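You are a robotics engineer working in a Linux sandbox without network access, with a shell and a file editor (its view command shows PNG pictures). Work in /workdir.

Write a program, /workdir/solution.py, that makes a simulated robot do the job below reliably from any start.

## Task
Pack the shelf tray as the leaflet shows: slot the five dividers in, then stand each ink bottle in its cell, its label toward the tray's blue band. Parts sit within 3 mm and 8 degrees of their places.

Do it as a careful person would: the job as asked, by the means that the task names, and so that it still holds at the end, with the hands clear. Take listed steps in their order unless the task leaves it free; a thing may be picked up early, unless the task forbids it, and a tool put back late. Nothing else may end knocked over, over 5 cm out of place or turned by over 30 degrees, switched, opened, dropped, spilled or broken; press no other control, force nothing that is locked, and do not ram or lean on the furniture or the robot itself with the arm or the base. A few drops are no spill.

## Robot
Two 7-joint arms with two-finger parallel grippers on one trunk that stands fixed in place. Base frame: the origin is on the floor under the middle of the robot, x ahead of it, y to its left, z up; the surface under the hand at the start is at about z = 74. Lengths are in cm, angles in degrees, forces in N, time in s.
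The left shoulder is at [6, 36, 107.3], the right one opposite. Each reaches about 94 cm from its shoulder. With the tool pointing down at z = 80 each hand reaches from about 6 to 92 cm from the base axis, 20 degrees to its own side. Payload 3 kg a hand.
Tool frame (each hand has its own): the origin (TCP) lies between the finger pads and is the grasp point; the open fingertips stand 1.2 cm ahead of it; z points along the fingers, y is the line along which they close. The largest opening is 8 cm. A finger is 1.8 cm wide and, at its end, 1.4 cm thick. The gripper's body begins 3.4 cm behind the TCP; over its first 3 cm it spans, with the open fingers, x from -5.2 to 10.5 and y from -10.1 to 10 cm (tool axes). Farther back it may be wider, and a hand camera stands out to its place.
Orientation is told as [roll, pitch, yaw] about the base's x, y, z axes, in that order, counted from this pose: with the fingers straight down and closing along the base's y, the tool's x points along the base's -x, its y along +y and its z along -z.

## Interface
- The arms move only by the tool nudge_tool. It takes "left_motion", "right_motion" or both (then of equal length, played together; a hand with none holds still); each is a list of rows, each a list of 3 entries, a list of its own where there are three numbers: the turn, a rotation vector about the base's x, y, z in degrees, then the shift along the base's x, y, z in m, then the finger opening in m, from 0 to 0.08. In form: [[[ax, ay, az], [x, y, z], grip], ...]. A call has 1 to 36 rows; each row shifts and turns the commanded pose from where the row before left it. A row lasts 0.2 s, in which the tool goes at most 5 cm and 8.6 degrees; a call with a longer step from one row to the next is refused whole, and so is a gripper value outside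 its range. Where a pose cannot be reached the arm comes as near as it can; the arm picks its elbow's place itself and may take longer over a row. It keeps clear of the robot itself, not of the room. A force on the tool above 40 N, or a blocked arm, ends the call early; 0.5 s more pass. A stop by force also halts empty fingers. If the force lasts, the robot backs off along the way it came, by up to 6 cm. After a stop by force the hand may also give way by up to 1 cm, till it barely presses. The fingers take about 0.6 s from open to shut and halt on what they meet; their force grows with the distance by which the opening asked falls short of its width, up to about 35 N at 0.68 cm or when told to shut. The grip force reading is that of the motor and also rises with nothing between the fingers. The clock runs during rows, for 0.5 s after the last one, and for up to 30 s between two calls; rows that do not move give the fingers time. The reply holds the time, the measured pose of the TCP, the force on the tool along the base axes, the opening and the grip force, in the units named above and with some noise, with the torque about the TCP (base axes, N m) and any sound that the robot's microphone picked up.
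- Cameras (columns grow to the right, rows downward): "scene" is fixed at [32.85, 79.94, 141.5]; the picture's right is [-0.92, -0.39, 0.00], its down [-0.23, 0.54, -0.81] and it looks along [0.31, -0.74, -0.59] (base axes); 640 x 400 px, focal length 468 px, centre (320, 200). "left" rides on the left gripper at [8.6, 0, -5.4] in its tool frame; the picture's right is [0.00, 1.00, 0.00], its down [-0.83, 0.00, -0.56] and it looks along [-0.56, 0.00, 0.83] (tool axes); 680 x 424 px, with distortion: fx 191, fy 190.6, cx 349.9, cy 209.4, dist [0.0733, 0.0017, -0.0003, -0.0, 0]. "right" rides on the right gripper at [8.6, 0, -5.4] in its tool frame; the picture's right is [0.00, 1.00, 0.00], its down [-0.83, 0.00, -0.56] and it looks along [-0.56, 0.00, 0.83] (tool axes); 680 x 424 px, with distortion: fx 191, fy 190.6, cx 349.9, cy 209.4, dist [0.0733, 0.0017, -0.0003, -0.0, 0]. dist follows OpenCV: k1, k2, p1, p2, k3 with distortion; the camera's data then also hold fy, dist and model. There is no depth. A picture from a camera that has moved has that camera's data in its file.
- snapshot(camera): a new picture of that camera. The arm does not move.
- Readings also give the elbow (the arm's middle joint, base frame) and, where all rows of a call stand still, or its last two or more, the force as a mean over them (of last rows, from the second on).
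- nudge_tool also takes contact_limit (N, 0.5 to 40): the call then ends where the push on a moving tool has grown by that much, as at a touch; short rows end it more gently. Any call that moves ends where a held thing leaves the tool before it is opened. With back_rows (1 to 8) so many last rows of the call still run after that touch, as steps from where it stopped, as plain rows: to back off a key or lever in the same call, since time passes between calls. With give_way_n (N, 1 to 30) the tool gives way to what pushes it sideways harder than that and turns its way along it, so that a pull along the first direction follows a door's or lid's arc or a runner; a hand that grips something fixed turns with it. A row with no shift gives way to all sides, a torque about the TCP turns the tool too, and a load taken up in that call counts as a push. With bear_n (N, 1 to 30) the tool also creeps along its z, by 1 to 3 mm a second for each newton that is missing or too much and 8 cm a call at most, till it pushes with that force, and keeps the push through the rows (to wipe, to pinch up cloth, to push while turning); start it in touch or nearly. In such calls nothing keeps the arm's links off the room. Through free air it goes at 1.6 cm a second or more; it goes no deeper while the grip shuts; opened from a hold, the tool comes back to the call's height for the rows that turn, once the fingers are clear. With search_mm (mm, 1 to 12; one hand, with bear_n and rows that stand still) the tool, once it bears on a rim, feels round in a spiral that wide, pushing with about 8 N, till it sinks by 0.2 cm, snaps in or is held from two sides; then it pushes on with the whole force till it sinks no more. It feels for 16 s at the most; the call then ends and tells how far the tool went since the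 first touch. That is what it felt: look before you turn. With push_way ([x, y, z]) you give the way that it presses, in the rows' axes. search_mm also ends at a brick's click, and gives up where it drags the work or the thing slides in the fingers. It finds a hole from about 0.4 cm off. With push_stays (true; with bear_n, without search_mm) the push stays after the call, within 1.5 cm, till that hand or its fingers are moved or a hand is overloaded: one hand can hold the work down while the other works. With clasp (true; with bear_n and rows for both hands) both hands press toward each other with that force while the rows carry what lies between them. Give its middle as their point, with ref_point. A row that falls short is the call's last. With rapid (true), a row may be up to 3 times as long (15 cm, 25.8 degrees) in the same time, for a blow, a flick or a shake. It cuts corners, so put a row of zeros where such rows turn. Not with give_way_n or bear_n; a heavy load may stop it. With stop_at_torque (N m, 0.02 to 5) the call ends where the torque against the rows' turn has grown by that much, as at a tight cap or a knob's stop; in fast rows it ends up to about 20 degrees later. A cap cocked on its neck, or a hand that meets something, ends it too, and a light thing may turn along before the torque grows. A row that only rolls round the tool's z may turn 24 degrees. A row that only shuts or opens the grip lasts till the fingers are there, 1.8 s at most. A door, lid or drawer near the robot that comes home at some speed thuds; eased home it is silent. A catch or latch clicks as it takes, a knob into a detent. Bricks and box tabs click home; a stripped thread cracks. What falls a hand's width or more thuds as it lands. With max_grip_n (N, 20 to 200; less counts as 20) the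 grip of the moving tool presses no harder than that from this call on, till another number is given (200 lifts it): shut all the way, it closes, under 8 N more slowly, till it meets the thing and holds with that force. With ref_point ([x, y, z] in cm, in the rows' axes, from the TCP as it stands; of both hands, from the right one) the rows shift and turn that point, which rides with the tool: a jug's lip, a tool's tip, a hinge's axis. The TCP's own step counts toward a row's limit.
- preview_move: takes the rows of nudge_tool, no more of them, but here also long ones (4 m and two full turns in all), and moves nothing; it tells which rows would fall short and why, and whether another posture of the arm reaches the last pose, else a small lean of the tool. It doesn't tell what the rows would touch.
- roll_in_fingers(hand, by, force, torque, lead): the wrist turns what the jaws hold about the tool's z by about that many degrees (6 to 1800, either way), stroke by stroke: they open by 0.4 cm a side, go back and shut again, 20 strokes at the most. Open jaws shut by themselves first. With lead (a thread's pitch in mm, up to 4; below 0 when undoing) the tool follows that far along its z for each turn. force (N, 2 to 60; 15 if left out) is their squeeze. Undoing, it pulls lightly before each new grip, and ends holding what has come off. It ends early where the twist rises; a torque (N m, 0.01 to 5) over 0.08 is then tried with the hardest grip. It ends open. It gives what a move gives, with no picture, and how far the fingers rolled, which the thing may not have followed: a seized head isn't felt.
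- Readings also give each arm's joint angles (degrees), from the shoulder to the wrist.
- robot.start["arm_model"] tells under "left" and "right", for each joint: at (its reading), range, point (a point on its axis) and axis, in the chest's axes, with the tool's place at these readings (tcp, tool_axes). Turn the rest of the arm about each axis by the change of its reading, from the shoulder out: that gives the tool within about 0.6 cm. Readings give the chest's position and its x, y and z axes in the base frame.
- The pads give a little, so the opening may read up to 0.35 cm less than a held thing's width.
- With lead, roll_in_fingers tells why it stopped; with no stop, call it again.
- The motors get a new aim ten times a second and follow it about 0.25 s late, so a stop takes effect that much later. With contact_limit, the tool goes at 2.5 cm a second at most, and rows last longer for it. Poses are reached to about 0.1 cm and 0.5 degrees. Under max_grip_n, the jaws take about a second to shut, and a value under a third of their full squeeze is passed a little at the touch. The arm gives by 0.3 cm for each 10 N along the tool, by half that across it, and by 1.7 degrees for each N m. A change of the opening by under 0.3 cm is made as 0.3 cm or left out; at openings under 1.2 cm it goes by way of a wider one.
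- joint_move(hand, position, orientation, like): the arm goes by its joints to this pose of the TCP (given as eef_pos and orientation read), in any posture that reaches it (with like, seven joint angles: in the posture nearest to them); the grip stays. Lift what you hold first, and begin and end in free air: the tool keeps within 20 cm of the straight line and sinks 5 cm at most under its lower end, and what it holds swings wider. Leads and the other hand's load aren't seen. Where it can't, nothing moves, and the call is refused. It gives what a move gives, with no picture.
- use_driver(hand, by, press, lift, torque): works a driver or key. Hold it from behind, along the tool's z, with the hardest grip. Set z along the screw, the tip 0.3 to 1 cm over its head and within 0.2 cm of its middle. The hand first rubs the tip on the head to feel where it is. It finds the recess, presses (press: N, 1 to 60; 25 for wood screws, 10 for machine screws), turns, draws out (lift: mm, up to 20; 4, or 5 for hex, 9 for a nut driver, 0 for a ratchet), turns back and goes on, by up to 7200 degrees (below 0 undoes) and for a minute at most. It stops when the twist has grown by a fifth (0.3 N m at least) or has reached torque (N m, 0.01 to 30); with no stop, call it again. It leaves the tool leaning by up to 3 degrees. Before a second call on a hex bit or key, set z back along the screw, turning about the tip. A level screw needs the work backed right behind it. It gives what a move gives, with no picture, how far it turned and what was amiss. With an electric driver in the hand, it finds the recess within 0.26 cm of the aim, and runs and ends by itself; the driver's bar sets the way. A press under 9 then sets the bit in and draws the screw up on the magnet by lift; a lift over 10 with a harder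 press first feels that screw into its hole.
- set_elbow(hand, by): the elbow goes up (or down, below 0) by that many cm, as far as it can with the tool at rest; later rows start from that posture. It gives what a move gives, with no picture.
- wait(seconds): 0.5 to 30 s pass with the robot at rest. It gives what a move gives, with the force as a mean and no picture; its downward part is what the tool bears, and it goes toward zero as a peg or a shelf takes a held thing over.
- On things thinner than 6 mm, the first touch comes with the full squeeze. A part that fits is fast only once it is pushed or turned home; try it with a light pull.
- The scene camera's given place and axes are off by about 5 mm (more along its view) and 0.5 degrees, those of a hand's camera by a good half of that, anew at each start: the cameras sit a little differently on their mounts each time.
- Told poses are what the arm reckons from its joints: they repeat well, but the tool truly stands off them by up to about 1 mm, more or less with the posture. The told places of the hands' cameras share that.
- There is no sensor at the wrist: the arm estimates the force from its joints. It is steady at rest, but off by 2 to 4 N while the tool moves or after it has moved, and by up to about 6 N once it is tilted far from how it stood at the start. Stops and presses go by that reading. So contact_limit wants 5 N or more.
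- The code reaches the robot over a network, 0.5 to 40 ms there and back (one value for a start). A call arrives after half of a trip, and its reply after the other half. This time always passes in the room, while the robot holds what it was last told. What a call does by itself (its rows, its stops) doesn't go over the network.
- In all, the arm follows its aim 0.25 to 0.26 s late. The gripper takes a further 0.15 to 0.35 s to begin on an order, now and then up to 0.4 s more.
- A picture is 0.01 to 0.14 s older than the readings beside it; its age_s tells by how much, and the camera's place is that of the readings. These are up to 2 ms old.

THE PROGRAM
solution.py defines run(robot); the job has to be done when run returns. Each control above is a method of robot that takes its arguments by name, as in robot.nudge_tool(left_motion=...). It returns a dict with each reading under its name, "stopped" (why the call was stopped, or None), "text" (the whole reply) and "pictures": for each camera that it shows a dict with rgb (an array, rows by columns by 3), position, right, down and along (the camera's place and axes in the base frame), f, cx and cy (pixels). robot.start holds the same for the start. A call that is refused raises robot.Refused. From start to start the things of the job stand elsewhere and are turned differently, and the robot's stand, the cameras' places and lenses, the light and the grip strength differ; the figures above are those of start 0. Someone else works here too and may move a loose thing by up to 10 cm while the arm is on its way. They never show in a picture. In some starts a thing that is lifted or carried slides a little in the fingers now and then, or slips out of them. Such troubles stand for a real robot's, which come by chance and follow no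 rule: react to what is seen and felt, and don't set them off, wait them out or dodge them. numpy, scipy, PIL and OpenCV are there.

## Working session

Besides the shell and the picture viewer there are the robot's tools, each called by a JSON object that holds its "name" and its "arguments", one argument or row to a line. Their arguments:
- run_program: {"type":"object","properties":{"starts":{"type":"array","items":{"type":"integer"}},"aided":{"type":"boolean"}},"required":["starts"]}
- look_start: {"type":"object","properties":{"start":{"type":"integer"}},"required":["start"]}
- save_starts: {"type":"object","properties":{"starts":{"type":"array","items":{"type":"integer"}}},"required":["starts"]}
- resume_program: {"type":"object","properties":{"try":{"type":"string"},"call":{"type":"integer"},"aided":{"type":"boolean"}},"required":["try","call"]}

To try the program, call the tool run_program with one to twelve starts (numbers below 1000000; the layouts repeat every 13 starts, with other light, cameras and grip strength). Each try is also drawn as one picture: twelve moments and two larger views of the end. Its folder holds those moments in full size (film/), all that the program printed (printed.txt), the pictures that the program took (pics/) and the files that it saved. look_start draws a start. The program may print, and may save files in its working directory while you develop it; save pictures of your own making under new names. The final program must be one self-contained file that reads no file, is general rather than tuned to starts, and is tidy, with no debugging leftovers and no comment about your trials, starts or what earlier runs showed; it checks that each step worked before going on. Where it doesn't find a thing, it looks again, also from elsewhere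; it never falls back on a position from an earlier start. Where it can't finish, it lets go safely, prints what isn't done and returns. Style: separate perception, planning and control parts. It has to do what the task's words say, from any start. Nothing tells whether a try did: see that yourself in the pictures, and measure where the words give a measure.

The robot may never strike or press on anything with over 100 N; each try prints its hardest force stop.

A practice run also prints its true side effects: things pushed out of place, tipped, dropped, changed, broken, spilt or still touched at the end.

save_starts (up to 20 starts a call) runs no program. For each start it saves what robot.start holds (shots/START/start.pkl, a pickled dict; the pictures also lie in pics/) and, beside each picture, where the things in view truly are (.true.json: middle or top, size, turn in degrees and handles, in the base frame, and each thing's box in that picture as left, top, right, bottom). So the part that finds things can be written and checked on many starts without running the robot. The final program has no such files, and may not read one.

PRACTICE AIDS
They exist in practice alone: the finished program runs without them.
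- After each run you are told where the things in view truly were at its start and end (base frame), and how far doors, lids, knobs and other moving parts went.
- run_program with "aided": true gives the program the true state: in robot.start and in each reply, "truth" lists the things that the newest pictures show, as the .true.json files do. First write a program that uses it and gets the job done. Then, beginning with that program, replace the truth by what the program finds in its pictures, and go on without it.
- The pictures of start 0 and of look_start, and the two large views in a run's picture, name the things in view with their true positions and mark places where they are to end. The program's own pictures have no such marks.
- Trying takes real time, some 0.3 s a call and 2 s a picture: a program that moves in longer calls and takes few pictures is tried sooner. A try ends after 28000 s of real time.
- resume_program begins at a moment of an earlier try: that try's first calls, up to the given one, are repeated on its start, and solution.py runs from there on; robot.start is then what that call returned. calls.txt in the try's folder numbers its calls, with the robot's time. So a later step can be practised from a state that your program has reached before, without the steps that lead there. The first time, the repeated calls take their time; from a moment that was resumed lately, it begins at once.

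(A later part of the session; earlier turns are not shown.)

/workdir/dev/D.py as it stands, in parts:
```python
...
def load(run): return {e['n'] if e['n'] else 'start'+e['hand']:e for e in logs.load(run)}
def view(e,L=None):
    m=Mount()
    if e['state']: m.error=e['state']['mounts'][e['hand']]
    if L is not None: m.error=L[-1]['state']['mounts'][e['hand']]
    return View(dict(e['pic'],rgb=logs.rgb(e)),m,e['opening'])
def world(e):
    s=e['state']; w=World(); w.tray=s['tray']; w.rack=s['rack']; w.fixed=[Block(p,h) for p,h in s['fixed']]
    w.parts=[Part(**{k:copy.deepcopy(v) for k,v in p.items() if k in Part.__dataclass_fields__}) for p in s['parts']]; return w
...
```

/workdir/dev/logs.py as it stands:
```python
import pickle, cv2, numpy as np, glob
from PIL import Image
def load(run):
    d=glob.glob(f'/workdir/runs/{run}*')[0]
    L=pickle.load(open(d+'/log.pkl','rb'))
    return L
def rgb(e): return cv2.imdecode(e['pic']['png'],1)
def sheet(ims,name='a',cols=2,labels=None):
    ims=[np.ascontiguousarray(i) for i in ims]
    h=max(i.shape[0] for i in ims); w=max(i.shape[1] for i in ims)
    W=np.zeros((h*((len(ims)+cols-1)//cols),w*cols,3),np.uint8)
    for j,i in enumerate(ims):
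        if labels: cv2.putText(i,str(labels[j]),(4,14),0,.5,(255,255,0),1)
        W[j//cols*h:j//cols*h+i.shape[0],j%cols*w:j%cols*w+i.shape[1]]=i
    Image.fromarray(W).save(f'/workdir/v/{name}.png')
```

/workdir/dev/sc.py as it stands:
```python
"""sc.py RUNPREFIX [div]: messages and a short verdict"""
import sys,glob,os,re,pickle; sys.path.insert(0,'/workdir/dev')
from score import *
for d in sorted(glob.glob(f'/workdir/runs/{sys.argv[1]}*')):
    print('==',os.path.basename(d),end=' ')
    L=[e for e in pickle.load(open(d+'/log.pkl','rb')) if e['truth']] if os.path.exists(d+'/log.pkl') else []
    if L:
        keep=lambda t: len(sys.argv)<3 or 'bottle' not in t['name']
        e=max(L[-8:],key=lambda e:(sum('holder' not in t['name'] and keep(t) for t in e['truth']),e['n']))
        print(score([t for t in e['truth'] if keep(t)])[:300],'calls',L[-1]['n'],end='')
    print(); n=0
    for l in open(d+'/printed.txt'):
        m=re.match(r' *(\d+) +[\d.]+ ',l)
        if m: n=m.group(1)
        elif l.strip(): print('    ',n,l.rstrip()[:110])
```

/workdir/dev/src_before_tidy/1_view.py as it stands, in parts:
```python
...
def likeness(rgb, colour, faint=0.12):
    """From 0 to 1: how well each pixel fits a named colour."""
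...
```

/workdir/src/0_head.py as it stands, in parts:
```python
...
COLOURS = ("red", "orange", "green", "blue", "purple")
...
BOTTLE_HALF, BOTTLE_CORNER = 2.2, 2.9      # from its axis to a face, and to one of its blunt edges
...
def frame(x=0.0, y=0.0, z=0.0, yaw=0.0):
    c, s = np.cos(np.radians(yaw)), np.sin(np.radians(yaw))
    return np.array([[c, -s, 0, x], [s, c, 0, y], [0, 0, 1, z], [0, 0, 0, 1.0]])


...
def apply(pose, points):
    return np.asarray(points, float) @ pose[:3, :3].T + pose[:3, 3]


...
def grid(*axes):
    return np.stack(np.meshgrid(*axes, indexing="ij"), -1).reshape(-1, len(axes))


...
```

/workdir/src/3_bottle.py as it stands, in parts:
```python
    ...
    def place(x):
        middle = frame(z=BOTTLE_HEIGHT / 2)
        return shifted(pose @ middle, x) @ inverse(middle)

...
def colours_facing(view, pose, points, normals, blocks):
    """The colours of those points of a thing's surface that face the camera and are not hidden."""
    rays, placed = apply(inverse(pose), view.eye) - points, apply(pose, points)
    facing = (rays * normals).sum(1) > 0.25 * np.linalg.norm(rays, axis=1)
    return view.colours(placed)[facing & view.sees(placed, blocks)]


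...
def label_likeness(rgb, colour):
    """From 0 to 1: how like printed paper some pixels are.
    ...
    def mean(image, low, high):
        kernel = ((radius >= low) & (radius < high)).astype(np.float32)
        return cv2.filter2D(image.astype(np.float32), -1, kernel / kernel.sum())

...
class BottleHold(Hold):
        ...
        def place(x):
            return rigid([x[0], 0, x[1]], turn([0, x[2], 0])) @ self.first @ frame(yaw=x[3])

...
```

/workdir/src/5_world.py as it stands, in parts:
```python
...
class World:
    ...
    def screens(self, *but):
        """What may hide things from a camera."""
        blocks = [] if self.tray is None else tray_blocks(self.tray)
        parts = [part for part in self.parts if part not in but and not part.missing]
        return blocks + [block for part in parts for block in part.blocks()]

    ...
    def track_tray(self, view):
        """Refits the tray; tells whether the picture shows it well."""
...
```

{"name": "run_program", "arguments": {
  "starts": [169,170,171,172,173,174,175,176,177,178,180,181]
}}

```text
start 169: the program ran to its end; ended at 494 s after 286 calls; force stops 0; side effects: none; picture: runs/029_start169/film.png
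truly, at the start (base frame, cm): shelf tray middle [59.3, 4.2, 76.0], turned -83.0 degrees; long divider middle [78.9, 36.9, 76.6], turned -72.0 degrees; short divider middle [67.6, 41.2, 76.6], turned 18.0 degrees; short divider middle [69.2, 35.9, 76.6], turned 18.0 degrees; short divider middle [70.9, 30.7, 76.6], turned 18.0 degrees; short divider middle [72.6, 25.5, 76.6], turned 18.0 degrees; red ink bottle middle [75.2, -21.5, 77.9], turned -103.0 degrees; red ink bottle middle [62.4, -16.3, 77.9], turned -10.0 degrees; orange ink bottle middle [75.8, 9.6, 77.9], turned 108.0 degrees; orange ink bottle middle [60.9, -24.7, 77.9], turned -79.0 degrees; green ink bottle middle [73.2, -13.3, 77.9], turned -37.0 degrees; green ink bottle middle [57.0, -38.9, 77.9], turned -81.0 degrees; blue ink bottle middle [83.8, -25.7, 77.9], turned -29.0 degrees; blue ink bottle middle [40.6, -25.6, 77.9], turned 84.0 degrees; purple ink bottle middle [70.5, -29.4, 77.9], turned -99.0 degrees; purple ink bottle middle [43.2, -0.4, 77.9], turned -149.0 degrees
truly, at the end (base frame, cm): shelf tray middle [59.6, 4.6, 76.0], turned -83.0 degrees; long divider middle [59.6, 4.6, 76.2], turned -83.0 degrees; short divider middle [58.7, 12.0, 76.2], turned 6.0 degrees; short divider middle [59.3, 7.1, 76.2], turned 7.0 degrees; short divider middle [59.9, 2.1, 76.2], turned 7.0 degrees; short divider middle [60.4, -2.9, 76.2], turned 7.0 degrees; red ink bottle middle [55.8, 14.3, 78.3], turned -84.0 degrees; red ink bottle middle [60.8, 14.9, 78.3], turned -84.0 degrees; orange ink bottle middle [56.4, 9.4, 78.3], turned -84.0 degrees; orange ink bottle middle [61.4, 9.9, 78.3], turned -83.0 degrees; green ink bottle middle [57.0, 4.3, 78.3], turned -84.0 degrees; green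 ink bottle middle [62.0, 4.8, 78.3], turned -83.0 degrees; blue ink bottle middle [62.6, -0.1, 78.3], turned -82.0 degrees; blue ink bottle middle [57.6, -0.7, 78.3], turned -83.0 degrees; purple ink bottle middle [63.2, -5.1, 78.3], turned -84.0 degrees; purple ink bottle middle [58.3, -5.6, 78.3], turned -83.0 degrees

start 170: the program ran to its end; ended at 520 s after 288 calls; force stops 0; side effects: none; picture: runs/029_start170/film.png
truly, at the start (base frame, cm): shelf tray middle [68.1, 4.5, 76.0], turned -171.0 degrees; long divider middle [72.6, 26.7, 76.6], turned -113.0 degrees; short divider middle [66.8, 37.3, 76.6], turned -23.0 degrees; short divider middle [64.7, 32.2, 76.6], turned -23.0 degrees; short divider middle [62.5, 27.2, 76.6], turned -23.0 degrees; short divider middle [60.4, 22.1, 76.6], turned -23.0 degrees; red ink bottle middle [82.0, -21.1, 77.9], turned 5.0 degrees; red ink bottle middle [69.2, -38.8, 77.9], turned 120.0 degrees; orange ink bottle middle [55.7, -23.2, 77.9], turned -92.0 degrees; orange ink bottle middle [67.5, -18.4, 77.9], turned -103.0 degrees; green ink bottle middle [40.9, -18.1, 77.9], turned 19.0 degrees; green ink bottle middle [50.1, -51.3, 77.9], turned 56.0 degrees; blue ink bottle middle [54.1, -13.4, 77.9], turned -177.0 degrees; blue ink bottle middle [78.1, -10.0, 77.9], turned 154.0 degrees; purple ink bottle middle [58.2, -49.6, 77.9], turned 95.0 degrees; purple ink bottle middle [93.4, -32.4, 77.9], turned -62.0 degrees
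truly, at the end (base frame, cm): shelf tray middle [68.2, 4.4, 76.0], turned -171.0 degrees; long divider middle [68.2, 4.4, 76.2], turned 9.0 degrees; short divider middle [75.6, 5.6, 76.2], turned -81.0 degrees; short divider middle [70.7, 4.8, 76.2], turned -81.0 degrees; short divider middle [65.7, 4.0, 76.2], turned -81.0 degrees; short divider middle [60.8, 3.2, 76.2], turned -81.0 degrees; red ink bottle middle [77.6, 8.4, 78.3], turned -171.0 degrees; red ink bottle middle [78.5, 3.6, 78.3], turned -171.0 degrees; orange ink bottle middle [72.8, 7.7, 78.3], turned -171.0 degrees; orange ink bottle middle [73.5, 2.8, 78.3], turned -170.0 degrees; green ink bottle middle [67.9, 6.9, 78.3], turned -169.0 degrees; green ink bottle middle [68.7, 2.0, 78.3], turned -171.0 degrees; blue ink bottle middle [63.7, 1.1, 78.3], turned -169.0 degrees; blue ink bottle middle [62.9, 6.1, 78.3], turned -171.0 degrees; purple ink bottle middle [58.9, 0.3, 78.3], turned -171.0 degrees; purple ink bottle middle [57.9, 5.4, 78.3], turned -171.0 degrees

start 171: the program ran to its end; ended at 569 s after 312 calls; force stops 0; side effects: none; picture: runs/029_start171/film.png
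truly, at the start (base frame, cm): shelf tray middle [52.9, 9.7, 76.0], turned -9.0 degrees; long divider middle [67.4, 39.0, 76.6], turned -61.0 degrees; short divider middle [55.5, 41.0, 76.6], turned 29.0 degrees; short divider middle [58.2, 36.2, 76.6], turned 29.0 degrees; short divider middle [60.8, 31.4, 76.6], turned 29.0 degrees; short divider middle [63.5, 26.6, 76.6], turned 29.0 degrees; red ink bottle middle [50.3, -17.2, 77.9], turned -163.0 degrees; red ink bottle middle [90.8, -31.2, 77.9], turned 56.0 degrees; orange ink bottle middle [82.6, -10.9, 77.9], turned -41.0 degrees; orange ink bottle middle [67.5, -27.0, 77.9], turned 52.0 degrees; green ink bottle middle [74.5, 2.4, 77.9], turned -162.0 degrees; green ink bottle middle [82.9, -22.1, 77.9], turned -30.0 degrees; blue ink bottle middle [68.0, -5.5, 77.9], turned -64.0 degrees; blue ink bottle middle [41.4, -34.7, 77.9], turned 84.0 degrees; purple ink bottle middle [46.1, -8.0, 77.9], turned -2.0 degrees; purple ink bottle middle [73.6, -17.5, 77.9], turned -105.0 degrees
truly, at the end (base frame, cm): shelf tray middle [53.2, 9.6, 76.0], turned -8.0 degrees; long divider middle [53.2, 9.6, 76.2], turned -8.0 degrees; short divider middle [45.8, 10.7, 76.2], turned -98.0 degrees; short divider middle [50.8, 10.0, 76.2], turned -98.0 degrees; short divider middle [55.7, 9.3, 76.2], turned -98.0 degrees; short divider middle [60.7, 8.5, 76.2], turned -98.0 degrees; red ink bottle middle [43.7, 13.5, 78.3], turned -7.0 degrees; red ink bottle middle [43.0, 8.5, 78.3], turned -7.0 degrees; orange ink bottle middle [48.0, 7.7, 78.3], turned -9.0 degrees; orange ink bottle middle [48.6, 12.7, 78.3], turned -8.0 degrees; green ink bottle middle [53.7, 12.1, 78.3], turned -8.0 degrees; green ink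 bottle middle [53.0, 7.1, 78.3], turned -9.0 degrees; blue ink bottle middle [58.6, 11.4, 78.3], turned -7.0 degrees; blue ink bottle middle [57.9, 6.5, 78.3], turned -9.0 degrees; purple ink bottle middle [62.9, 5.6, 78.3], turned -8.0 degrees; purple ink bottle middle [63.5, 10.7, 78.3], turned -7.0 degrees

start 172: the program ran to its end; ended at 477 s after 261 calls; force stops 0; side effects: none; picture: runs/029_start172/film.png
truly, at the start (base frame, cm): shelf tray middle [75.8, 4.7, 76.0], turned -89.0 degrees; long divider middle [77.7, 37.3, 76.6], turned -117.0 degrees; short divider middle [72.6, 48.3, 76.6], turned -27.0 degrees; short divider middle [70.1, 43.4, 76.6], turned -27.0 degrees; short divider middle [67.6, 38.5, 76.6], turned -27.0 degrees; short divider middle [65.1, 33.6, 76.6], turned -27.0 degrees; red ink bottle middle [68.9, -36.8, 77.9], turned -27.0 degrees; red ink bottle middle [51.3, -7.6, 77.9], turned 131.0 degrees; orange ink bottle middle [87.4, 8.9, 77.9], turned -84.0 degrees; orange ink bottle middle [62.6, -13.8, 77.9], turned 27.0 degrees; green ink bottle middle [89.2, -15.0, 77.9], turned 61.0 degrees; green ink bottle middle [69.6, -28.8, 77.9], turned 56.0 degrees; blue ink bottle middle [55.7, -23.1, 77.9], turned 173.0 degrees; blue ink bottle middle [84.5, -37.8, 77.9], turned 62.0 degrees; purple ink bottle middle [60.3, 3.6, 77.9], turned 65.0 degrees; purple ink bottle middle [81.6, -25.4, 77.9], turned 65.0 degrees
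truly, at the end (base frame, cm): shelf tray middle [75.9, 5.0, 76.0], turned -89.0 degrees; long divider middle [75.8, 5.0, 76.2], turned -89.0 degrees; short divider middle [75.8, 12.6, 76.2], turned 1.0 degrees; short divider middle [75.8, 7.5, 76.2], turned 0.0 degrees; short divider middle [75.9, 2.5, 76.2], turned 0.0 degrees; short divider middle [75.9, -2.5, 76.2], turned 1.0 degrees; red ink bottle middle [73.3, 15.0, 78.3], turned -90.0 degrees; red ink bottle middle [78.3, 15.1, 78.3], turned -89.0 degrees; orange ink bottle middle [73.3, 10.1, 78.3], turned -89.0 degrees; orange ink bottle middle [78.2, 10.1, 78.3], turned -90.0 degrees; green ink bottle middle [73.3, 5.0, 78.3], turned -90.0 degrees; green ink bottle middle [78.2, 5.1, 78.3], turned -89.0 degrees; blue ink bottle middle [78.3, -0.1, 78.3], turned -88.0 degrees; blue ink bottle middle [73.4, 0.0, 78.3], turned -90.0 degrees; purple ink bottle middle [78.4, -4.9, 78.3], turned -89.0 degrees; purple ink bottle middle [73.5, -5.0, 78.3], turned -90.0 degrees

start 173: the program ran to its end; ended at 572 s after 326 calls; force stops 0; side effects: none; picture: runs/029_start173/film.png
truly, at the start (base frame, cm): shelf tray middle [55.5, 13.1, 76.0], turned 99.0 degrees; long divider middle [83.2, 49.1, 76.6], turned -61.0 degrees; short divider middle [71.3, 51.1, 76.6], turned 29.0 degrees; short divider middle [73.9, 46.2, 76.6], turned 29.0 degrees; short divider middle [76.6, 41.4, 76.6], turned 29.0 degrees; short divider middle [79.2, 36.6, 76.6], turned 29.0 degrees; red ink bottle middle [88.8, -14.5, 77.9], turned 160.0 degrees; red ink bottle middle [81.2, -5.7, 77.9], turned -3.0 degrees; orange ink bottle middle [73.7, 25.8, 77.9], turned 3.0 degrees; orange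 ink bottle middle [58.9, -15.2, 77.9], turned 97.0 degrees; green ink bottle middle [84.5, 20.7, 77.9], turned 145.0 degrees; green ink bottle middle [72.0, -19.7, 77.9], turned -171.0 degrees; blue ink bottle middle [77.1, 8.8, 77.9], turned -179.0 degrees; blue ink bottle middle [69.1, -30.8, 77.9], turned 63.0 degrees; purple ink bottle middle [81.3, -13.8, 77.9], turned 143.0 degrees; purple ink bottle middle [60.9, -7.1, 77.9], turned 72.0 degrees
truly, at the end (base frame, cm): shelf tray middle [55.7, 13.3, 76.0], turned 99.0 degrees; long divider middle [55.7, 13.3, 76.2], turned -81.0 degrees; short divider middle [56.9, 5.9, 76.2], turned 9.0 degrees; short divider middle [56.1, 10.8, 76.2], turned 9.0 degrees; short divider middle [55.3, 15.8, 76.2], turned 9.0 degrees; short divider middle [54.5, 20.7, 76.2], turned 9.0 degrees; red ink bottle middle [59.8, 3.9, 78.3], turned 100.0 degrees; red ink bottle middle [54.9, 3.0, 78.3], turned 100.0 degrees; orange ink bottle middle [59.1, 8.9, 78.3], turned 99.0 degrees; orange ink bottle middle [54.0, 8.0, 78.3], turned 100.0 degrees; green ink bottle middle [53.3, 12.9, 78.3], turned 100.0 degrees; green ink bottle middle [58.2, 13.8, 78.3], turned 100.0 degrees; blue ink bottle middle [52.5, 17.8, 78.3], turned 100.0 degrees; blue ink bottle middle [57.4, 18.6, 78.3], turned 99.0 degrees; purple ink bottle middle [56.4, 23.6, 78.3], turned 100.0 degrees; purple ink bottle middle [51.5, 22.8, 78.3], turned 99.0 degrees

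start 174: the program ran to its end; ended at 541 s after 285 calls; force stops 0; side effects: none; picture: runs/029_start174/film.png
truly, at the start (base frame, cm): shelf tray middle [75.0, -0.2, 76.0], turned -176.0 degrees; long divider middle [84.2, 31.1, 76.6], turned -100.0 degrees; short divider middle [76.2, 40.2, 76.6], turned -10.0 degrees; short divider middle [75.2, 34.8, 76.6], turned -10.0 degrees; short divider middle [74.2, 29.4, 76.6], turned -10.0 degrees; short divider middle [73.3, 24.0, 76.6], turned -10.0 degrees; red ink bottle middle [80.2, -35.3, 77.9], turned -89.0 degrees; red ink bottle middle [91.5, -28.5, 77.9], turned 138.0 degrees; orange ink bottle middle [75.7, -14.6, 77.9], turned -39.0 degrees; orange ink bottle middle [60.5, -11.8, 77.9], turned -90.0 degrees; green ink bottle middle [52.7, -16.6, 77.9], turned 95.0 degrees; green ink bottle middle [45.1, -23.8, 77.9], turned 61.0 degrees; blue ink bottle middle [54.6, -0.7, 77.9], turned -143.0 degrees; blue ink bottle middle [84.3, -45.2, 77.9], turned 139.0 degrees; purple ink bottle middle [81.2, -24.9, 77.9], turned -126.0 degrees; purple ink bottle middle [51.0, -38.5, 77.9], turned -1.0 degrees
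truly, at the end (base frame, cm): shelf tray middle [74.9, -0.2, 76.0], turned -176.0 degrees; long divider middle [75.0, -0.2, 76.2], turned 4.0 degrees; short divider middle [77.5, 0.0, 76.2], turned -86.0 degrees; short divider middle [72.4, -0.4, 76.2], turned -86.0 degrees; short divider middle [67.4, -0.7, 76.2], turned -86.0 degrees; short divider middle [82.4, 0.4, 76.2], turned -86.0 degrees; red ink bottle middle [85.1, -1.9, 78.3], turned -174.0 degrees; red ink bottle middle [84.6, 3.0, 78.3], turned -175.0 degrees; orange ink bottle middle [79.8, 2.7, 78.3], turned -176.0 degrees; orange ink bottle middle [80.1, -2.2, 78.3], turned -175.0 degrees; green ink bottle middle [74.9, 2.3, 78.3], turned -176.0 degrees; green ink bottle middle [75.3, -2.6, 78.3], turned -176.0 degrees; blue ink bottle middle [70.1, -3.0, 78.3], turned -175.0 degrees; blue ink bottle middle [69.7, 1.9, 78.3], turned -176.0 degrees; purple ink bottle middle [65.1, -3.3, 78.3], turned -176.0 degrees; purple ink bottle middle [64.8, 1.7, 78.3], turned -176.0 degrees

start 175: the program ran to its end; ended at 544 s after 284 calls; force stops 0; side effects: none; picture: runs/029_start175/film.png
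truly, at the start (base frame, cm): shelf tray middle [50.0, 10.0, 76.0], turned -17.0 degrees; long divider middle [73.0, 33.1, 76.6], turned -115.0 degrees; short divider middle [67.6, 43.9, 76.6], turned -25.0 degrees; short divider middle [65.3, 38.9, 76.6], turned -25.0 degrees; short divider middle [62.9, 34.0, 76.6], turned -25.0 degrees; short divider middle [60.5, 29.0, 76.6], turned -25.0 degrees; red ink bottle middle [85.3, -28.3, 77.9], turned 148.0 degrees; red ink bottle middle [75.3, -34.2, 77.9], turned -36.0 degrees; orange ink bottle middle [81.7, 7.6, 77.9], turned -124.0 degrees; orange ink bottle middle [66.3, -3.7, 77.9], turned 108.0 degrees; green ink bottle middle [72.5, -11.5, 77.9], turned -97.0 degrees; green ink bottle middle [63.0, -27.1, 77.9], turned -25.0 degrees; blue ink bottle middle [57.5, -14.1, 77.9], turned 103.0 degrees; blue ink bottle middle [81.0, -10.5, 77.9], turned -47.0 degrees; purple ink bottle middle [71.2, 12.1, 77.9], turned 108.0 degrees; purple ink bottle middle [54.5, -3.4, 77.9], turned 134.0 degrees
truly, at the end (base frame, cm): shelf tray middle [49.9, 10.1, 76.0], turned -18.0 degrees; long divider middle [49.9, 10.1, 76.2], turned -18.0 degrees; short divider middle [42.8, 12.3, 76.2], turned -108.0 degrees; short divider middle [47.6, 10.9, 76.2], turned -108.0 degrees; short divider middle [52.4, 9.3, 76.2], turned -108.0 degrees; short divider middle [57.1, 7.8, 76.2], turned -108.0 degrees; red ink bottle middle [39.8, 10.7, 78.3], turned -18.0 degrees; red ink bottle middle [41.3, 15.4, 78.3], turned -18.0 degrees; orange ink bottle middle [44.4, 9.2, 78.3], turned -18.0 degrees; orange ink bottle middle [46.0, 13.9, 78.3], turned -18.0 degrees; green ink bottle middle [50.8, 12.4, 78.3], turned -18.0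 degrees; green ink bottle middle [49.3, 7.7, 78.3], turned -18.0 degrees; blue ink bottle middle [55.5, 10.9, 78.3], turned -18.0 degrees; blue ink bottle middle [54.0, 6.0, 78.3], turned -18.0 degrees; purple ink bottle middle [58.7, 4.8, 78.3], turned -19.0 degrees; purple ink bottle middle [60.4, 9.5, 78.3], turned -17.0 degrees

start 176: the program ran to its end; ended at 519 s after 292 calls; force stops 0; side effects: none; picture: runs/029_start176/film.png
truly, at the start (base frame, cm): shelf tray middle [60.8, 5.1, 76.0], turned -85.0 degrees; long divider middle [63.7, 42.7, 76.6], turned -59.0 degrees; short divider middle [51.7, 44.2, 76.6], turned 31.0 degrees; short divider middle [54.6, 39.5, 76.6], turned 31.0 degrees; short divider middle [57.4, 34.8, 76.6], turned 31.0 degrees; short divider middle [60.3, 30.1, 76.6], turned 31.0 degrees; red ink bottle middle [73.8, -15.8, 77.9], turned 15.0 degrees; red ink bottle middle [79.9, 4.6, 77.9], turned -111.0 degrees; orange ink bottle middle [49.3, 5.3, 77.9], turned -156.0 degrees; orange ink bottle middle [45.7, -7.0, 77.9], turned 161.0 degrees; green ink bottle middle [61.0, -14.3, 77.9], turned 164.0 degrees; green ink bottle middle [62.0, -21.5, 77.9], turned -70.0 degrees; blue ink bottle middle [80.4, -24.2, 77.9], turned 93.0 degrees; blue ink bottle middle [47.8, -41.7, 77.9], turned -59.0 degrees; purple ink bottle middle [80.9, -40.2, 77.9], turned -32.0 degrees; purple ink bottle middle [72.7, -24.1, 77.9], turned 55.0 degrees
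truly, at the end (base frame, cm): shelf tray middle [60.8, 5.4, 76.0], turned -85.0 degrees; long divider middle [60.7, 5.4, 76.2], turned -85.0 degrees; short divider middle [60.1, 12.8, 76.2], turned 5.0 degrees; short divider middle [60.5, 7.9, 76.2], turned 5.0 degrees; short divider middle [61.0, 2.9, 76.2], turned 5.0 degrees; short divider middle [61.4, -2.1, 76.2], turned 5.0 degrees; red ink bottle middle [62.2, 15.5, 78.3], turned -85.0 degrees; red ink bottle middle [57.3, 15.1, 78.3], turned -86.0 degrees; orange ink bottle middle [62.8, 10.6, 78.3], turned -84.0 degrees; orange ink bottle middle [57.8, 10.2, 78.3], turned -86.0 degrees; green ink bottle middle [63.3, 5.6, 78.3], turned -86.0 degrees; green ink bottle middle [58.2, 5.2, 78.3], turned -83.0 degrees; blue ink bottle middle [58.8, 0.2, 78.3], turned -84.0 degrees; blue ink bottle middle [63.6, 0.7, 78.3], turned -84.0 degrees; purple ink bottle middle [64.0, -4.4, 78.3], turned -82.0 degrees; purple ink bottle middle [59.1, -4.7, 78.3], turned -84.0 degrees

start 177: the program ran to its end; ended at 454 s after 251 calls; force stops 0; side effects: none; picture: runs/029_start177/film.png
truly, at the start (base frame, cm): shelf tray middle [60.3, 7.2, 76.0], turned -154.0 degrees; long divider middle [78.0, 39.7, 76.6], turned -114.0 degrees; short divider middle [72.4, 50.5, 76.6], turned -24.0 degrees; short divider middle [70.1, 45.4, 76.6], turned -24.0 degrees; short divider middle [67.9, 40.4, 76.6], turned -24.0 degrees; short divider middle [65.6, 35.4, 76.6], turned -24.0 degrees; red ink bottle middle [74.2, 22.4, 77.9], turned -19.0 degrees; red ink bottle middle [71.7, -19.0, 77.9], turned 146.0 degrees; orange ink bottle middle [80.4, 5.3, 77.9], turned -170.0 degrees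; orange ink bottle middle [77.3, -8.1, 77.9], turned 123.0 degrees; green ink bottle middle [86.5, -11.2, 77.9], turned -48.0 degrees; green ink bottle middle [89.8, -18.8, 77.9], turned -104.0 degrees; blue ink bottle middle [72.0, -27.3, 77.9], turned 137.0 degrees; blue ink bottle middle [76.0, -36.2, 77.9], turned -129.0 degrees; purple ink bottle middle [48.2, -8.1, 77.9], turned 15.0 degrees; purple ink bottle middle [66.2, -36.3, 77.9], turned -99.0 degrees
truly, at the end (base frame, cm): shelf tray middle [60.8, 7.4, 76.0], turned -154.0 degrees; long divider middle [60.8, 7.4, 76.2], turned -154.0 degrees; short divider middle [67.5, 10.7, 76.2], turned -64.0 degrees; short divider middle [63.0, 8.5, 76.2], turned -65.0 degrees; short divider middle [58.5, 6.3, 76.2], turned -64.0 degrees; short divider middle [54.1, 4.2, 76.2], turned -64.0 degrees; red ink bottle middle [70.9, 9.5, 78.3], turned -155.0 degrees; red ink bottle middle [68.8, 14.0, 78.3], turned -156.0 degrees; orange ink bottle middle [66.3, 7.4, 78.3], turned -151.0 degrees; orange ink bottle middle [64.3, 11.8, 78.3], turned -155.0 degrees; green ink bottle middle [61.9, 5.0, 78.3], turned -156.0 degrees; green ink bottle middle [59.7, 9.7, 78.3], turned -154.0 degrees; blue ink bottle middle [55.1, 7.4, 78.3], turned -153.0 degrees; blue ink bottle middle [57.3, 2.9, 78.3], turned -154.0 degrees; purple ink bottle middle [50.7, 5.3, 78.3], turned -154.0 degrees; purple ink bottle middle [52.8, 0.8, 78.3], turned -155.0 degrees

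start 178: the program ran to its end; ended at 507 s after 291 calls; force stops 0; side effects: none; picture: runs/029_start178/film.png
truly, at the start (base frame, cm): shelf tray middle [57.1, 5.7, 76.0], turned 175.0 degrees; long divider middle [70.5, 30.8, 76.6], turned -103.0 degrees; short divider middle [63.0, 40.2, 76.6], turned -13.0 degrees; short divider middle [61.7, 34.9, 76.6], turned -13.0 degrees; short divider middle [60.4, 29.5, 76.6], turned -13.0 degrees; short divider middle [59.2, 24.2, 76.6], turned -13.0 degrees; red ink bottle middle [45.7, -16.7, 77.9], turned 144.0 degrees; red ink bottle middle [60.9, -25.7, 77.9], turned 71.0 degrees; orange ink bottle middle [55.7, -12.4, 77.9], turned 81.0 degrees; orange ink bottle middle [78.1, -2.2, 77.9], turned -108.0 degrees; green ink bottle middle [68.2, -36.2, 77.9], turned 151.0 degrees; green ink bottle middle [79.1, -26.2, 77.9], turned 77.0 degrees; blue ink bottle middle [80.5, -18.5, 77.9], turned 138.0 degrees; blue ink bottle middle [90.2, -27.0, 77.9], turned 25.0 degrees; purple ink bottle middle [93.5, -38.7, 77.9], turned 41.0 degrees; purple ink bottle middle [78.7, -35.3, 77.9], turned -103.0 degrees
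truly, at the end (base frame, cm): shelf tray middle [57.1, 5.6, 76.0], turned 175.0 degrees; long divider middle [57.1, 5.6, 76.2], turned -5.0 degrees; short divider middle [64.5, 5.0, 76.2], turned -95.0 degrees; short divider middle [59.6, 5.4, 76.2], turned -95.0 degrees; short divider middle [54.6, 5.9, 76.2], turned -95.0 degrees; short divider middle [49.6, 6.3, 76.2], turned -95.0 degrees; red ink bottle middle [66.8, 2.3, 78.3], turned 175.0 degrees; red ink bottle middle [67.4, 7.3, 78.3], turned 176.0 degrees; orange ink bottle middle [61.8, 2.7, 78.3], turned 175.0 degrees; orange ink bottle middle [62.3, 7.7, 78.3], turned 175.0 degrees; green ink bottle middle [57.4, 8.1, 78.3], turned 176.0 degrees; green ink bottle middle [57.0, 3.1, 78.3], turned 175.0 degrees; blue ink bottle middle [52.1, 3.6, 78.3], turned 175.0 degrees; blue ink bottle middle [52.4, 8.5, 78.3], turned 176.0 degrees; purple ink bottle middle [47.4, 9.1, 78.3], turned 175.0 degrees; purple ink bottle middle [46.9, 4.0, 78.3], turned 175.0 degrees

start 180: the program ran to its end; ended at 512 s after 277 calls; force stops 0; side effects: none; picture: runs/029_start180/film.png
truly, at the start (base frame, cm): shelf tray middle [65.0, 8.8, 76.0], turned 3.0 degrees; long divider middle [76.3, 32.4, 76.6], turned -114.0 degrees; short divider middle [70.8, 43.2, 76.6], turned -24.0 degrees; short divider middle [68.5, 38.2, 76.6], turned -24.0 degrees; short divider middle [66.2, 33.2, 76.6], turned -24.0 degrees; short divider middle [63.9, 28.2, 76.6], turned -24.0 degrees; red ink bottle middle [72.2, -22.3, 77.9], turned -81.0 degrees; red ink bottle middle [49.6, -13.3, 77.9], turned -57.0 degrees; orange ink bottle middle [45.3, 5.0, 77.9], turned 155.0 degrees; orange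 ink bottle middle [73.1, -11.5, 77.9], turned 110.0 degrees; green ink bottle middle [84.1, 12.5, 77.9], turned -133.0 degrees; green ink bottle middle [67.1, -37.0, 77.9], turned -3.0 degrees; blue ink bottle middle [85.2, -23.6, 77.9], turned 107.0 degrees; blue ink bottle middle [61.2, -5.1, 77.9], turned -140.0 degrees; purple ink bottle middle [82.7, -7.9, 77.9], turned 138.0 degrees; purple ink bottle middle [50.2, -30.5, 77.9], turned 121.0 degrees
truly, at the end (base frame, cm): shelf tray middle [64.8, 8.6, 76.0], turned 2.0 degrees; long divider middle [64.8, 8.6, 76.2], turned 2.0 degrees; short divider middle [57.3, 8.3, 76.2], turned -88.0 degrees; short divider middle [62.3, 8.5, 76.2], turned -88.0 degrees; short divider middle [67.2, 8.7, 76.2], turned -88.0 degrees; short divider middle [72.3, 9.0, 76.2], turned -88.0 degrees; red ink bottle middle [55.0, 5.7, 78.3], turned -2.0 degrees; red ink bottle middle [54.7, 10.7, 78.3], turned 3.0 degrees; orange ink bottle middle [59.9, 5.9, 78.3], turned 3.0 degrees; orange ink bottle middle [59.7, 10.9, 78.3], turned 3.0 degrees; green ink bottle middle [64.8, 6.0, 78.3], turned 2.0 degrees; green ink bottle middle [64.8, 11.2, 78.3], turned 2.0 degrees; blue ink bottle middle [69.9, 6.2, 78.3], turned 2.0 degrees; blue ink bottle middle [69.5, 11.3, 78.3], turned 3.0 degrees; purple ink bottle middle [75.0, 6.5, 78.3], turned 2.0 degrees; purple ink bottle middle [74.8, 11.5, 78.3], turned 1.0 degrees

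start 181: the program ran to its end; ended at 502 s after 269 calls; force stops 0; side effects: none; picture: runs/029_start181/film.png
truly, at the start (base frame, cm): shelf tray middle [48.0, 3.2, 76.0], turned 122.0 degrees; long divider middle [63.1, 32.1, 76.6], turned -100.0 degrees; short divider middle [55.1, 41.1, 76.6], turned -10.0 degrees; short divider middle [54.1, 35.7, 76.6], turned -10.0 degrees; short divider middle [53.1, 30.3, 76.6], turned -10.0 degrees; short divider middle [52.1, 24.9, 76.6], turned -10.0 degrees; red ink bottle middle [75.5, -20.0, 77.9], turned 59.0 degrees; red ink bottle middle [53.3, -18.7, 77.9], turned -180.0 degrees; orange ink bottle middle [72.6, -7.8, 77.9], turned 108.0 degrees; orange ink bottle middle [84.3, -29.1, 77.9], turned 98.0 degrees; green ink bottle middle [72.9, 0.1, 77.9], turned 77.0 degrees; green ink bottle middle [61.6, -31.7, 77.9], turned -91.0 degrees; blue ink bottle middle [68.9, 8.0, 77.9], turned -76.0 degrees; blue ink bottle middle [64.0, -20.1, 77.9], turned 173.0 degrees; purple ink bottle middle [91.3, -19.3, 77.9], turned -165.0 degrees; purple ink bottle middle [66.1, -39.4, 77.9], turned 104.0 degrees
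truly, at the end (base frame, cm): shelf tray middle [47.9, 3.4, 76.0], turned 122.0 degrees; long divider middle [48.0, 3.4, 76.2], turned -58.0 degrees; short divider middle [51.9, -3.0, 76.2], turned -148.0 degrees; short divider middle [49.3, 1.2, 76.2], turned -148.0 degrees; short divider middle [46.6, 5.5, 76.2], turned -148.0 degrees; short divider middle [43.9, 9.7, 76.2], turned -148.0 degrees; red ink bottle middle [55.5, -3.8, 78.3], turned 123.0 degrees; red ink bottle middle [51.3, -6.5, 78.3], turned 122.0 degrees; orange ink bottle middle [48.6, -2.3, 78.3], turned 123.0 degrees; orange ink bottle middle [52.9, 0.4, 78.3], turned 122.0 degrees; green ink bottle middle [46.0, 1.9, 78.3], turned 122.0 degrees; green ink bottle middle [50.2, 4.7, 78.3], turned 122.0 degrees; blue ink bottle middle [47.3, 9.0, 78.3], turned 123.0 degrees; blue ink bottle middle [43.3, 6.2, 78.3], turned 122.0 degrees; purple ink bottle middle [44.7, 13.2, 78.3], turned 123.0 degrees; purple ink bottle middle [40.7, 10.5, 78.3], turned 121.0 degrees
```

```bash
cd /workdir && python dev/sc.py 029; ls runs/029_start169
```

```text
== 029_start169 
     124 Setback: the fingers did not get the red bottle.
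     202 Setback: the red bottle slipped out of the fingers.
     286 The tray is packed.
     286 cpu 60
== 029_start170 
     288 The tray is packed.
     288 cpu 59
== 029_start171 
     200 Setback: the red bottle slipped out of the fingers.
     248 Setback: the fingers did not get the orange bottle.
     312 The tray is packed.
     312 cpu 65
== 029_start172 
     261 The tray is packed.
     261 cpu 56
== 029_start173 
     182 Setback: the purple bottle slipped out of the fingers.
     297 Setback: the purple bottle slipped out of the fingers.
     326 The tray is packed.
     326 cpu 74
== 029_start174 
     285 The tray is packed.
     285 cpu 70
== 029_start175 
     259 Setback: the fingers did not get the purple bottle.
     284 The tray is packed.
     284 cpu 59
== 029_start176 
     147 Setback: the green bottle slipped out of the fingers.
     233 Setback: the green bottle slipped out of the fingers.
     292 The tray is packed.
     292 cpu 62
== 029_start177 
     251 The tray is packed.
     251 cpu 49
== 029_start178 
     186 Setback: the red bottle slipped out of the fingers.
     291 The tray is packed.
     291 cpu 54
== 029_start180 
     277 The tray is packed.
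     277 cpu 56
== 029_start181 
     225 Setback: the blue bottle is not where it was.
     269 The tray is packed.
     269 cpu 52
calls.txt
film
film.png
log.pkl
pics
printed.txt
solution.py
```

View /workdir/runs/029_start173/film.png

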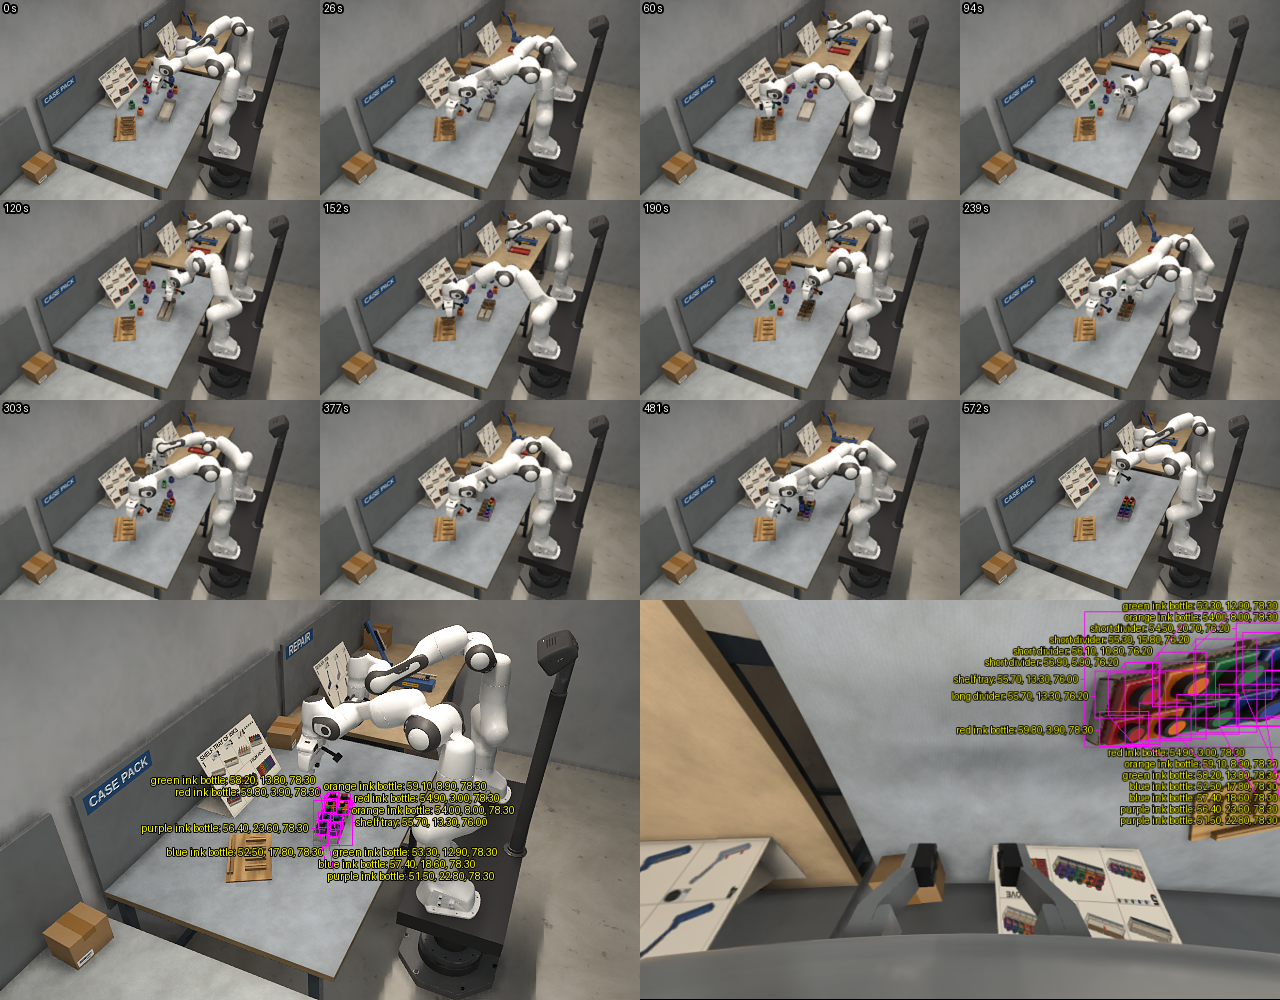

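```bash
cd /workdir && cat dev/st.py | head -20; python dev/st.py 029_start169 118 136 | cut -c1-200; echo; python dev/st.py 029_start171 242 258| cut -c1-200; echo; python dev/st.py 029_start175 253 270| cut -c1-200
```

```text
"""st.py RUN from to: the steps taken, in short"""
import sys,re,glob
last=None;n=0
for l in open(glob.glob(f'/workdir/runs/{sys.argv[1]}*/printed.txt')[0]):
    m=re.match(r' *(\d+) +[\d.]+ \S+ (\S) (\S*)',l)
    if m:
        n=int(m.group(1)); t=m.group(3).split('>'); t='>'.join(x for x in t[:2] if x not in('fly','look','carry','let_go','line_up','lower','check_hold','hover_over','hold_of_bottle'))
        if int(sys.argv[2])<=n<=int(sys.argv[3]) and t!=last: print(f'{n}{m.group(2)}:{t}',end=' ')
        last=t
    elif l.strip() and int(sys.argv[2])<=n<=int(sys.argv[3]): print('\n  #',l.strip()[:70])
print()
119r:take 
  # Setback: the fingers did not get the red bottle.
125r:empty_hand 128r: 129r:read_label 131r:take 

243r:take 
  # Setback: the fingers did not get the orange bottle.
249r:empty_hand 252r: 253r:take 

253r:take 
  # Setback: the fingers did not get the purple bottle.
260l:empty_hand 263l: 264l:read_label 266l:take 
```

```bash
cd /workdir && cat dev/y1.py; cat dev/D.py
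```

```text
from D import *
run=sys.argv[1]; ns=eval(sys.argv[2]); L=load(run)
ims=[]
for n in ns:
    v=view(L[n]); im=show(v).copy(); cv2.putText(im,str(n),(5,20),0,0.7,(255,255,0),2); ims.append(im)
while len(ims)%2: ims.append(np.zeros_like(ims[0]))
cv2.imwrite('/workdir/v/a.png',np.vstack([np.hstack(ims[i:i+2]) for i in range(0,len(ims),2)])[...,::-1])
import glob,sys,pickle,os
sys.path.insert(0,'/workdir/dev')
exec(''.join(open(f).read() for f in sorted(glob.glob('/workdir/src/[0-9]*.py'))))
import logs
np.set_printoptions(suppress=True,linewidth=200,precision=2)
def load(run): return {e['n'] if e['n'] else 'start'+e['hand']:e for e in logs.load(run)}
def view(e,L=None):
    m=Mount()
    if e['state']: m.error=e['state']['mounts'][e['hand']]
    if L is not None: m.error=L[-1]['state']['mounts'][e['hand']]
    return View(dict(e['pic'],rgb=logs.rgb(e)),m,e['opening'])
def world(e):
    s=e['state']; w=World(); w.tray=s['tray']; w.rack=s['rack']; w.fixed=[Block(p,h) for p,h in s['fixed']]
    w.parts=[Part(**{k:copy.deepcopy(v) for k,v in p.items() if k in Part.__dataclass_fields__}) for p in s['parts']]; return w
def tframe(t): return frame(t['centre'][0],t['centre'][1],t['foot_top_z'][0],t['yaw'])
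def tget(e,n): return [t for t in e['truth'] or [] if n in t['name']]
def show(v): return np.clip(v.rgb*170,0,255).astype(np.uint8)
def xyy(p): return np.array([*p[:3,3],yaw_of(p)])
def crop(v,center,half_cm,marks=None,pose=None,out=340,pts=None):
    c=v.project(np.array(center)[None])[0]; r=half_cm*v.focal[0]/np.linalg.norm(v.eye-center)*1.15; k=out/2/r
    A=np.array([[k,0,out/2-k*c[0]],[0,k,out/2-k*c[1]]]); im=cv2.warpAffine(show(v),A,(out,out),flags=cv2.INTER_CUBIC)
    def dot(p,col):
        for q in p: cv2.circle(im,tuple(((q*k+A[:,2])*16).astype(int)),24,col,-1,cv2.LINE_AA,4)
    if marks is not None: dot(marks.pixels,(255,255,0)); dot(v.project(apply(pose,marks.points)),(0,255,255))
    if pts is not None: dot(v.project(pts),(255,255,255))
    return im
def short(t): return t.replace('work>','').replace('fill>advance>','').replace('views_round>','').replace('go_to_see>','')
def tilt_of(pose):
    return np.degrees(np.arccos(np.clip(pose[2, 2], -1, 1)))
```

```bash
cd /workdir && for x in "169 119 128" "171 243 252" "175 253 263"; do set -- $x; awk -v a=$2 -v b=$3 '$1>=a && $1<=b' runs/029_start$1/printed.txt | cut -c1-190; echo; done; cd dev && python y1.py 029_start169 "[120,124,128]"
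```

```text
 119  205.1 nudge r take>hover_over>fly n9 p[75.08, -21.34, 89.35] o[0.2, 0.0, 76.3] F[-1.2, -2.5, 0.8] g5.0 j[14, 39, -2] 
 120  205.1 snap r take>hover_over>look
 121  207.1 nudge r take n4 p[75.09, -21.45, 83.79] o[0.2, 0.0, 77.1] F[0.0, -1.1, 0.5] g5.0 j[13, 44, -2] 
 122  209.0 nudge r take n7 p[75.1, -21.43, 81.34] o[0.2, 0.0, 77.6] F[0.2, -1.5, 1.0] g5.0 j[14, 47, -3] 
 123  210.3 nudge r take n1 p[75.1, -21.43, 81.34] o[0.2, 0.0, 77.6] F[0.2, -1.5, 0.9] g0.0 j[14, 47, -3] 
 124  210.3 snap r take>hold_of_bottle
 125  211.5 nudge r empty_hand>let_go n1 p[75.1, -21.43, 81.34] o[0.2, 0.0, 77.6] F[0.2, -1.5, 1.0] g1.52 j[14, 47, -3] 
 126  213.0 nudge r empty_hand>let_go n5 p[75.11, -21.43, 89.35] o[0.2, 0.0, 77.6] F[0.3, -2.1, 0.1] g1.52 j[14, 39, -2] 
 128  215.0 snap r look

 243  454.2 nudge r take>hover_over>fly n12 p[82.83, -11.12, 89.43] o[0.3, -9.8, 47.3] F[-0.1, 1.5, 0.2] g5.02 j[16, 56, 1] 
 244  454.2 snap r take>hover_over>look
 245  456.1 nudge r take n4 p[82.57, -10.94, 83.89] o[-0.3, -9.9, 49.3] F[0.6, -0.9, 0.3] g5.02 j[16, 61, 2] 
 246  458.0 nudge r take n7 p[82.66, -10.98, 81.45] o[-0.3, -9.9, 49.3] F[1.3, 0.4, 1.0] g5.02 j[16, 64, 2] 
 247  459.3 nudge r take n1 p[82.62, -11.03, 81.46] o[0.1, -9.9, 49.2] F[1.4, 1.0, -0.5] g0.0 j[16, 64, 2] 
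 248  459.3 snap r take>hold_of_bottle
 249  460.4 nudge r empty_hand>let_go n1 p[82.63, -11.02, 81.46] o[0.1, -9.9, 49.2] F[1.4, 1.1, -0.3] g1.51 j[16, 64, 2] 
 250  461.9 nudge r empty_hand>let_go n5 p[82.67, -11.01, 89.5] o[0.2, -9.9, 49.2] F[0.3, -0.1, -0.4] g1.51 j[17, 56, 0] 
 252  464.0 snap r look

 253  485.5 nudge r take>hover_over>use>fly n18 p[59.94, -54.97, 101.03] o[-0.2, 0.0, 0.0] F[0.4, -0.1, -1.3] g3.61 j[-4, 8, -16] 
 254  488.6 nudge l take>hover_over>fly n12 p[71.34, 12.12, 89.31] o[-0.1, 0.0, 17.0] F[0.1, 1.4, -0.6] g5.02 j[30, 38, -12] 
 255  488.6 snap l take>hover_over>look
 256  490.2 nudge l take n4 p[71.33, 12.16, 83.79] o[-0.1, 0.1, 17.5] F[-0.9, -0.4, 0.4] g5.02 j[29, 43, -11] 
 257  492.2 nudge l take n7 p[71.32, 12.2, 81.35] o[-0.1, 0.1, 17.5] F[-0.9, 1.2, 1.1] g5.02 j[29, 45, -10] 
 258  493.5 nudge l take n1 p[71.32, 12.19, 81.36] o[-0.1, 0.1, 17.5] F[-0.8, 1.2, 1.1] g0.0 j[29, 45, -10] 
 259  493.5 snap l take>hold_of_bottle
 260  494.8 nudge l empty_hand>let_go n1 p[71.32, 12.19, 81.36] o[-0.1, 0.1, 17.5] F[-0.7, 1.2, 1.2] g1.49 j[29, 45, -10] 
 261  496.3 nudge l empty_hand>let_go n5 p[71.34, 12.21, 89.4] o[-0.1, 0.1, 17.5] F[0.4, -0.3, 0.0] g1.49 j[31, 38, -13] 
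 263  498.3 snap l look
```

View /workdir/v/a.png

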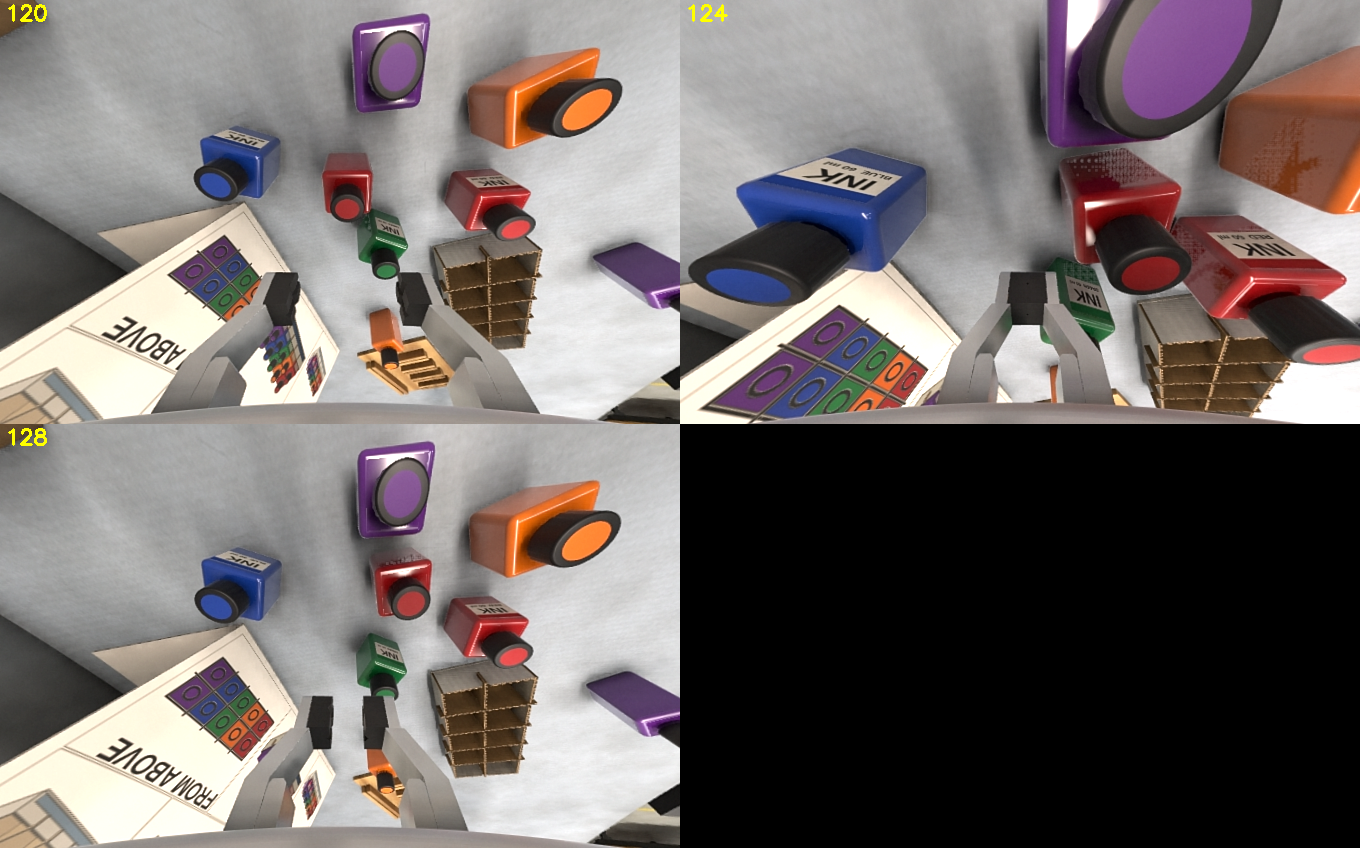

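```bash
cd /workdir/dev && cat > lab5.py <<'EOF'
from D import *
from multiprocessing import Pool
def one(d):
    L=load(os.path.basename(d)); out=[]
    for n,e in L.items():
        if e['kind']!='snap' or not e['state'] or e['state']['tray'] is None or e['state']['tray_missing']: continue
        if not any(p['place'] is not None and p['kind'] in COLOURS for p in e['state']['parts']): continue
        w=world(e); v=view(e); w.track_tray(v)
        if w.tray_missing: continue
        for p in w.parts:
            if p.is_bottle and p.place is not None:
                scr=w.screens(p)
                for k in range(4):
                    pose=p.pose@frame(yaw=90*k)
                    ray=v.eye-apply(pose,[0,-2.2,4]); dist=np.linalg.norm(ray); slant=-pose[:3,1]@ray/dist
                    if slant<0.25 or dist>40: continue
                    pts=grid(np.linspace(-1.25,1.25,11),(-BOTTLE_HALF,),(3.7,3.9,4.1))
                    rgb=colours_facing(v,pose,pts,np.array([[0,-1,0]]),scr)
                    if len(rgb)<11: continue
                    out.append((os.path.basename(d),n,p.kind,k,slant,dist,len(rgb),likeness(rgb,p.kind).mean(),label_likeness(rgb,p.kind),*p.place[:2,3]))
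    return out
if __name__=='__main__':
    ds=sorted(glob.glob('/workdir/runs/02[6-9]*'))
    with Pool(os.cpu_count()) as P: R=sum(P.map(one,ds),[])
    pickle.dump(R,open('lab5.pkl','wb')); print(len(R))
EOF
nproc; time OMP_NUM_THREADS=1 python lab5.py
```

```text
2
2321
real	1m15.082s
user	2m24.650s
sys	0m1.980s
```

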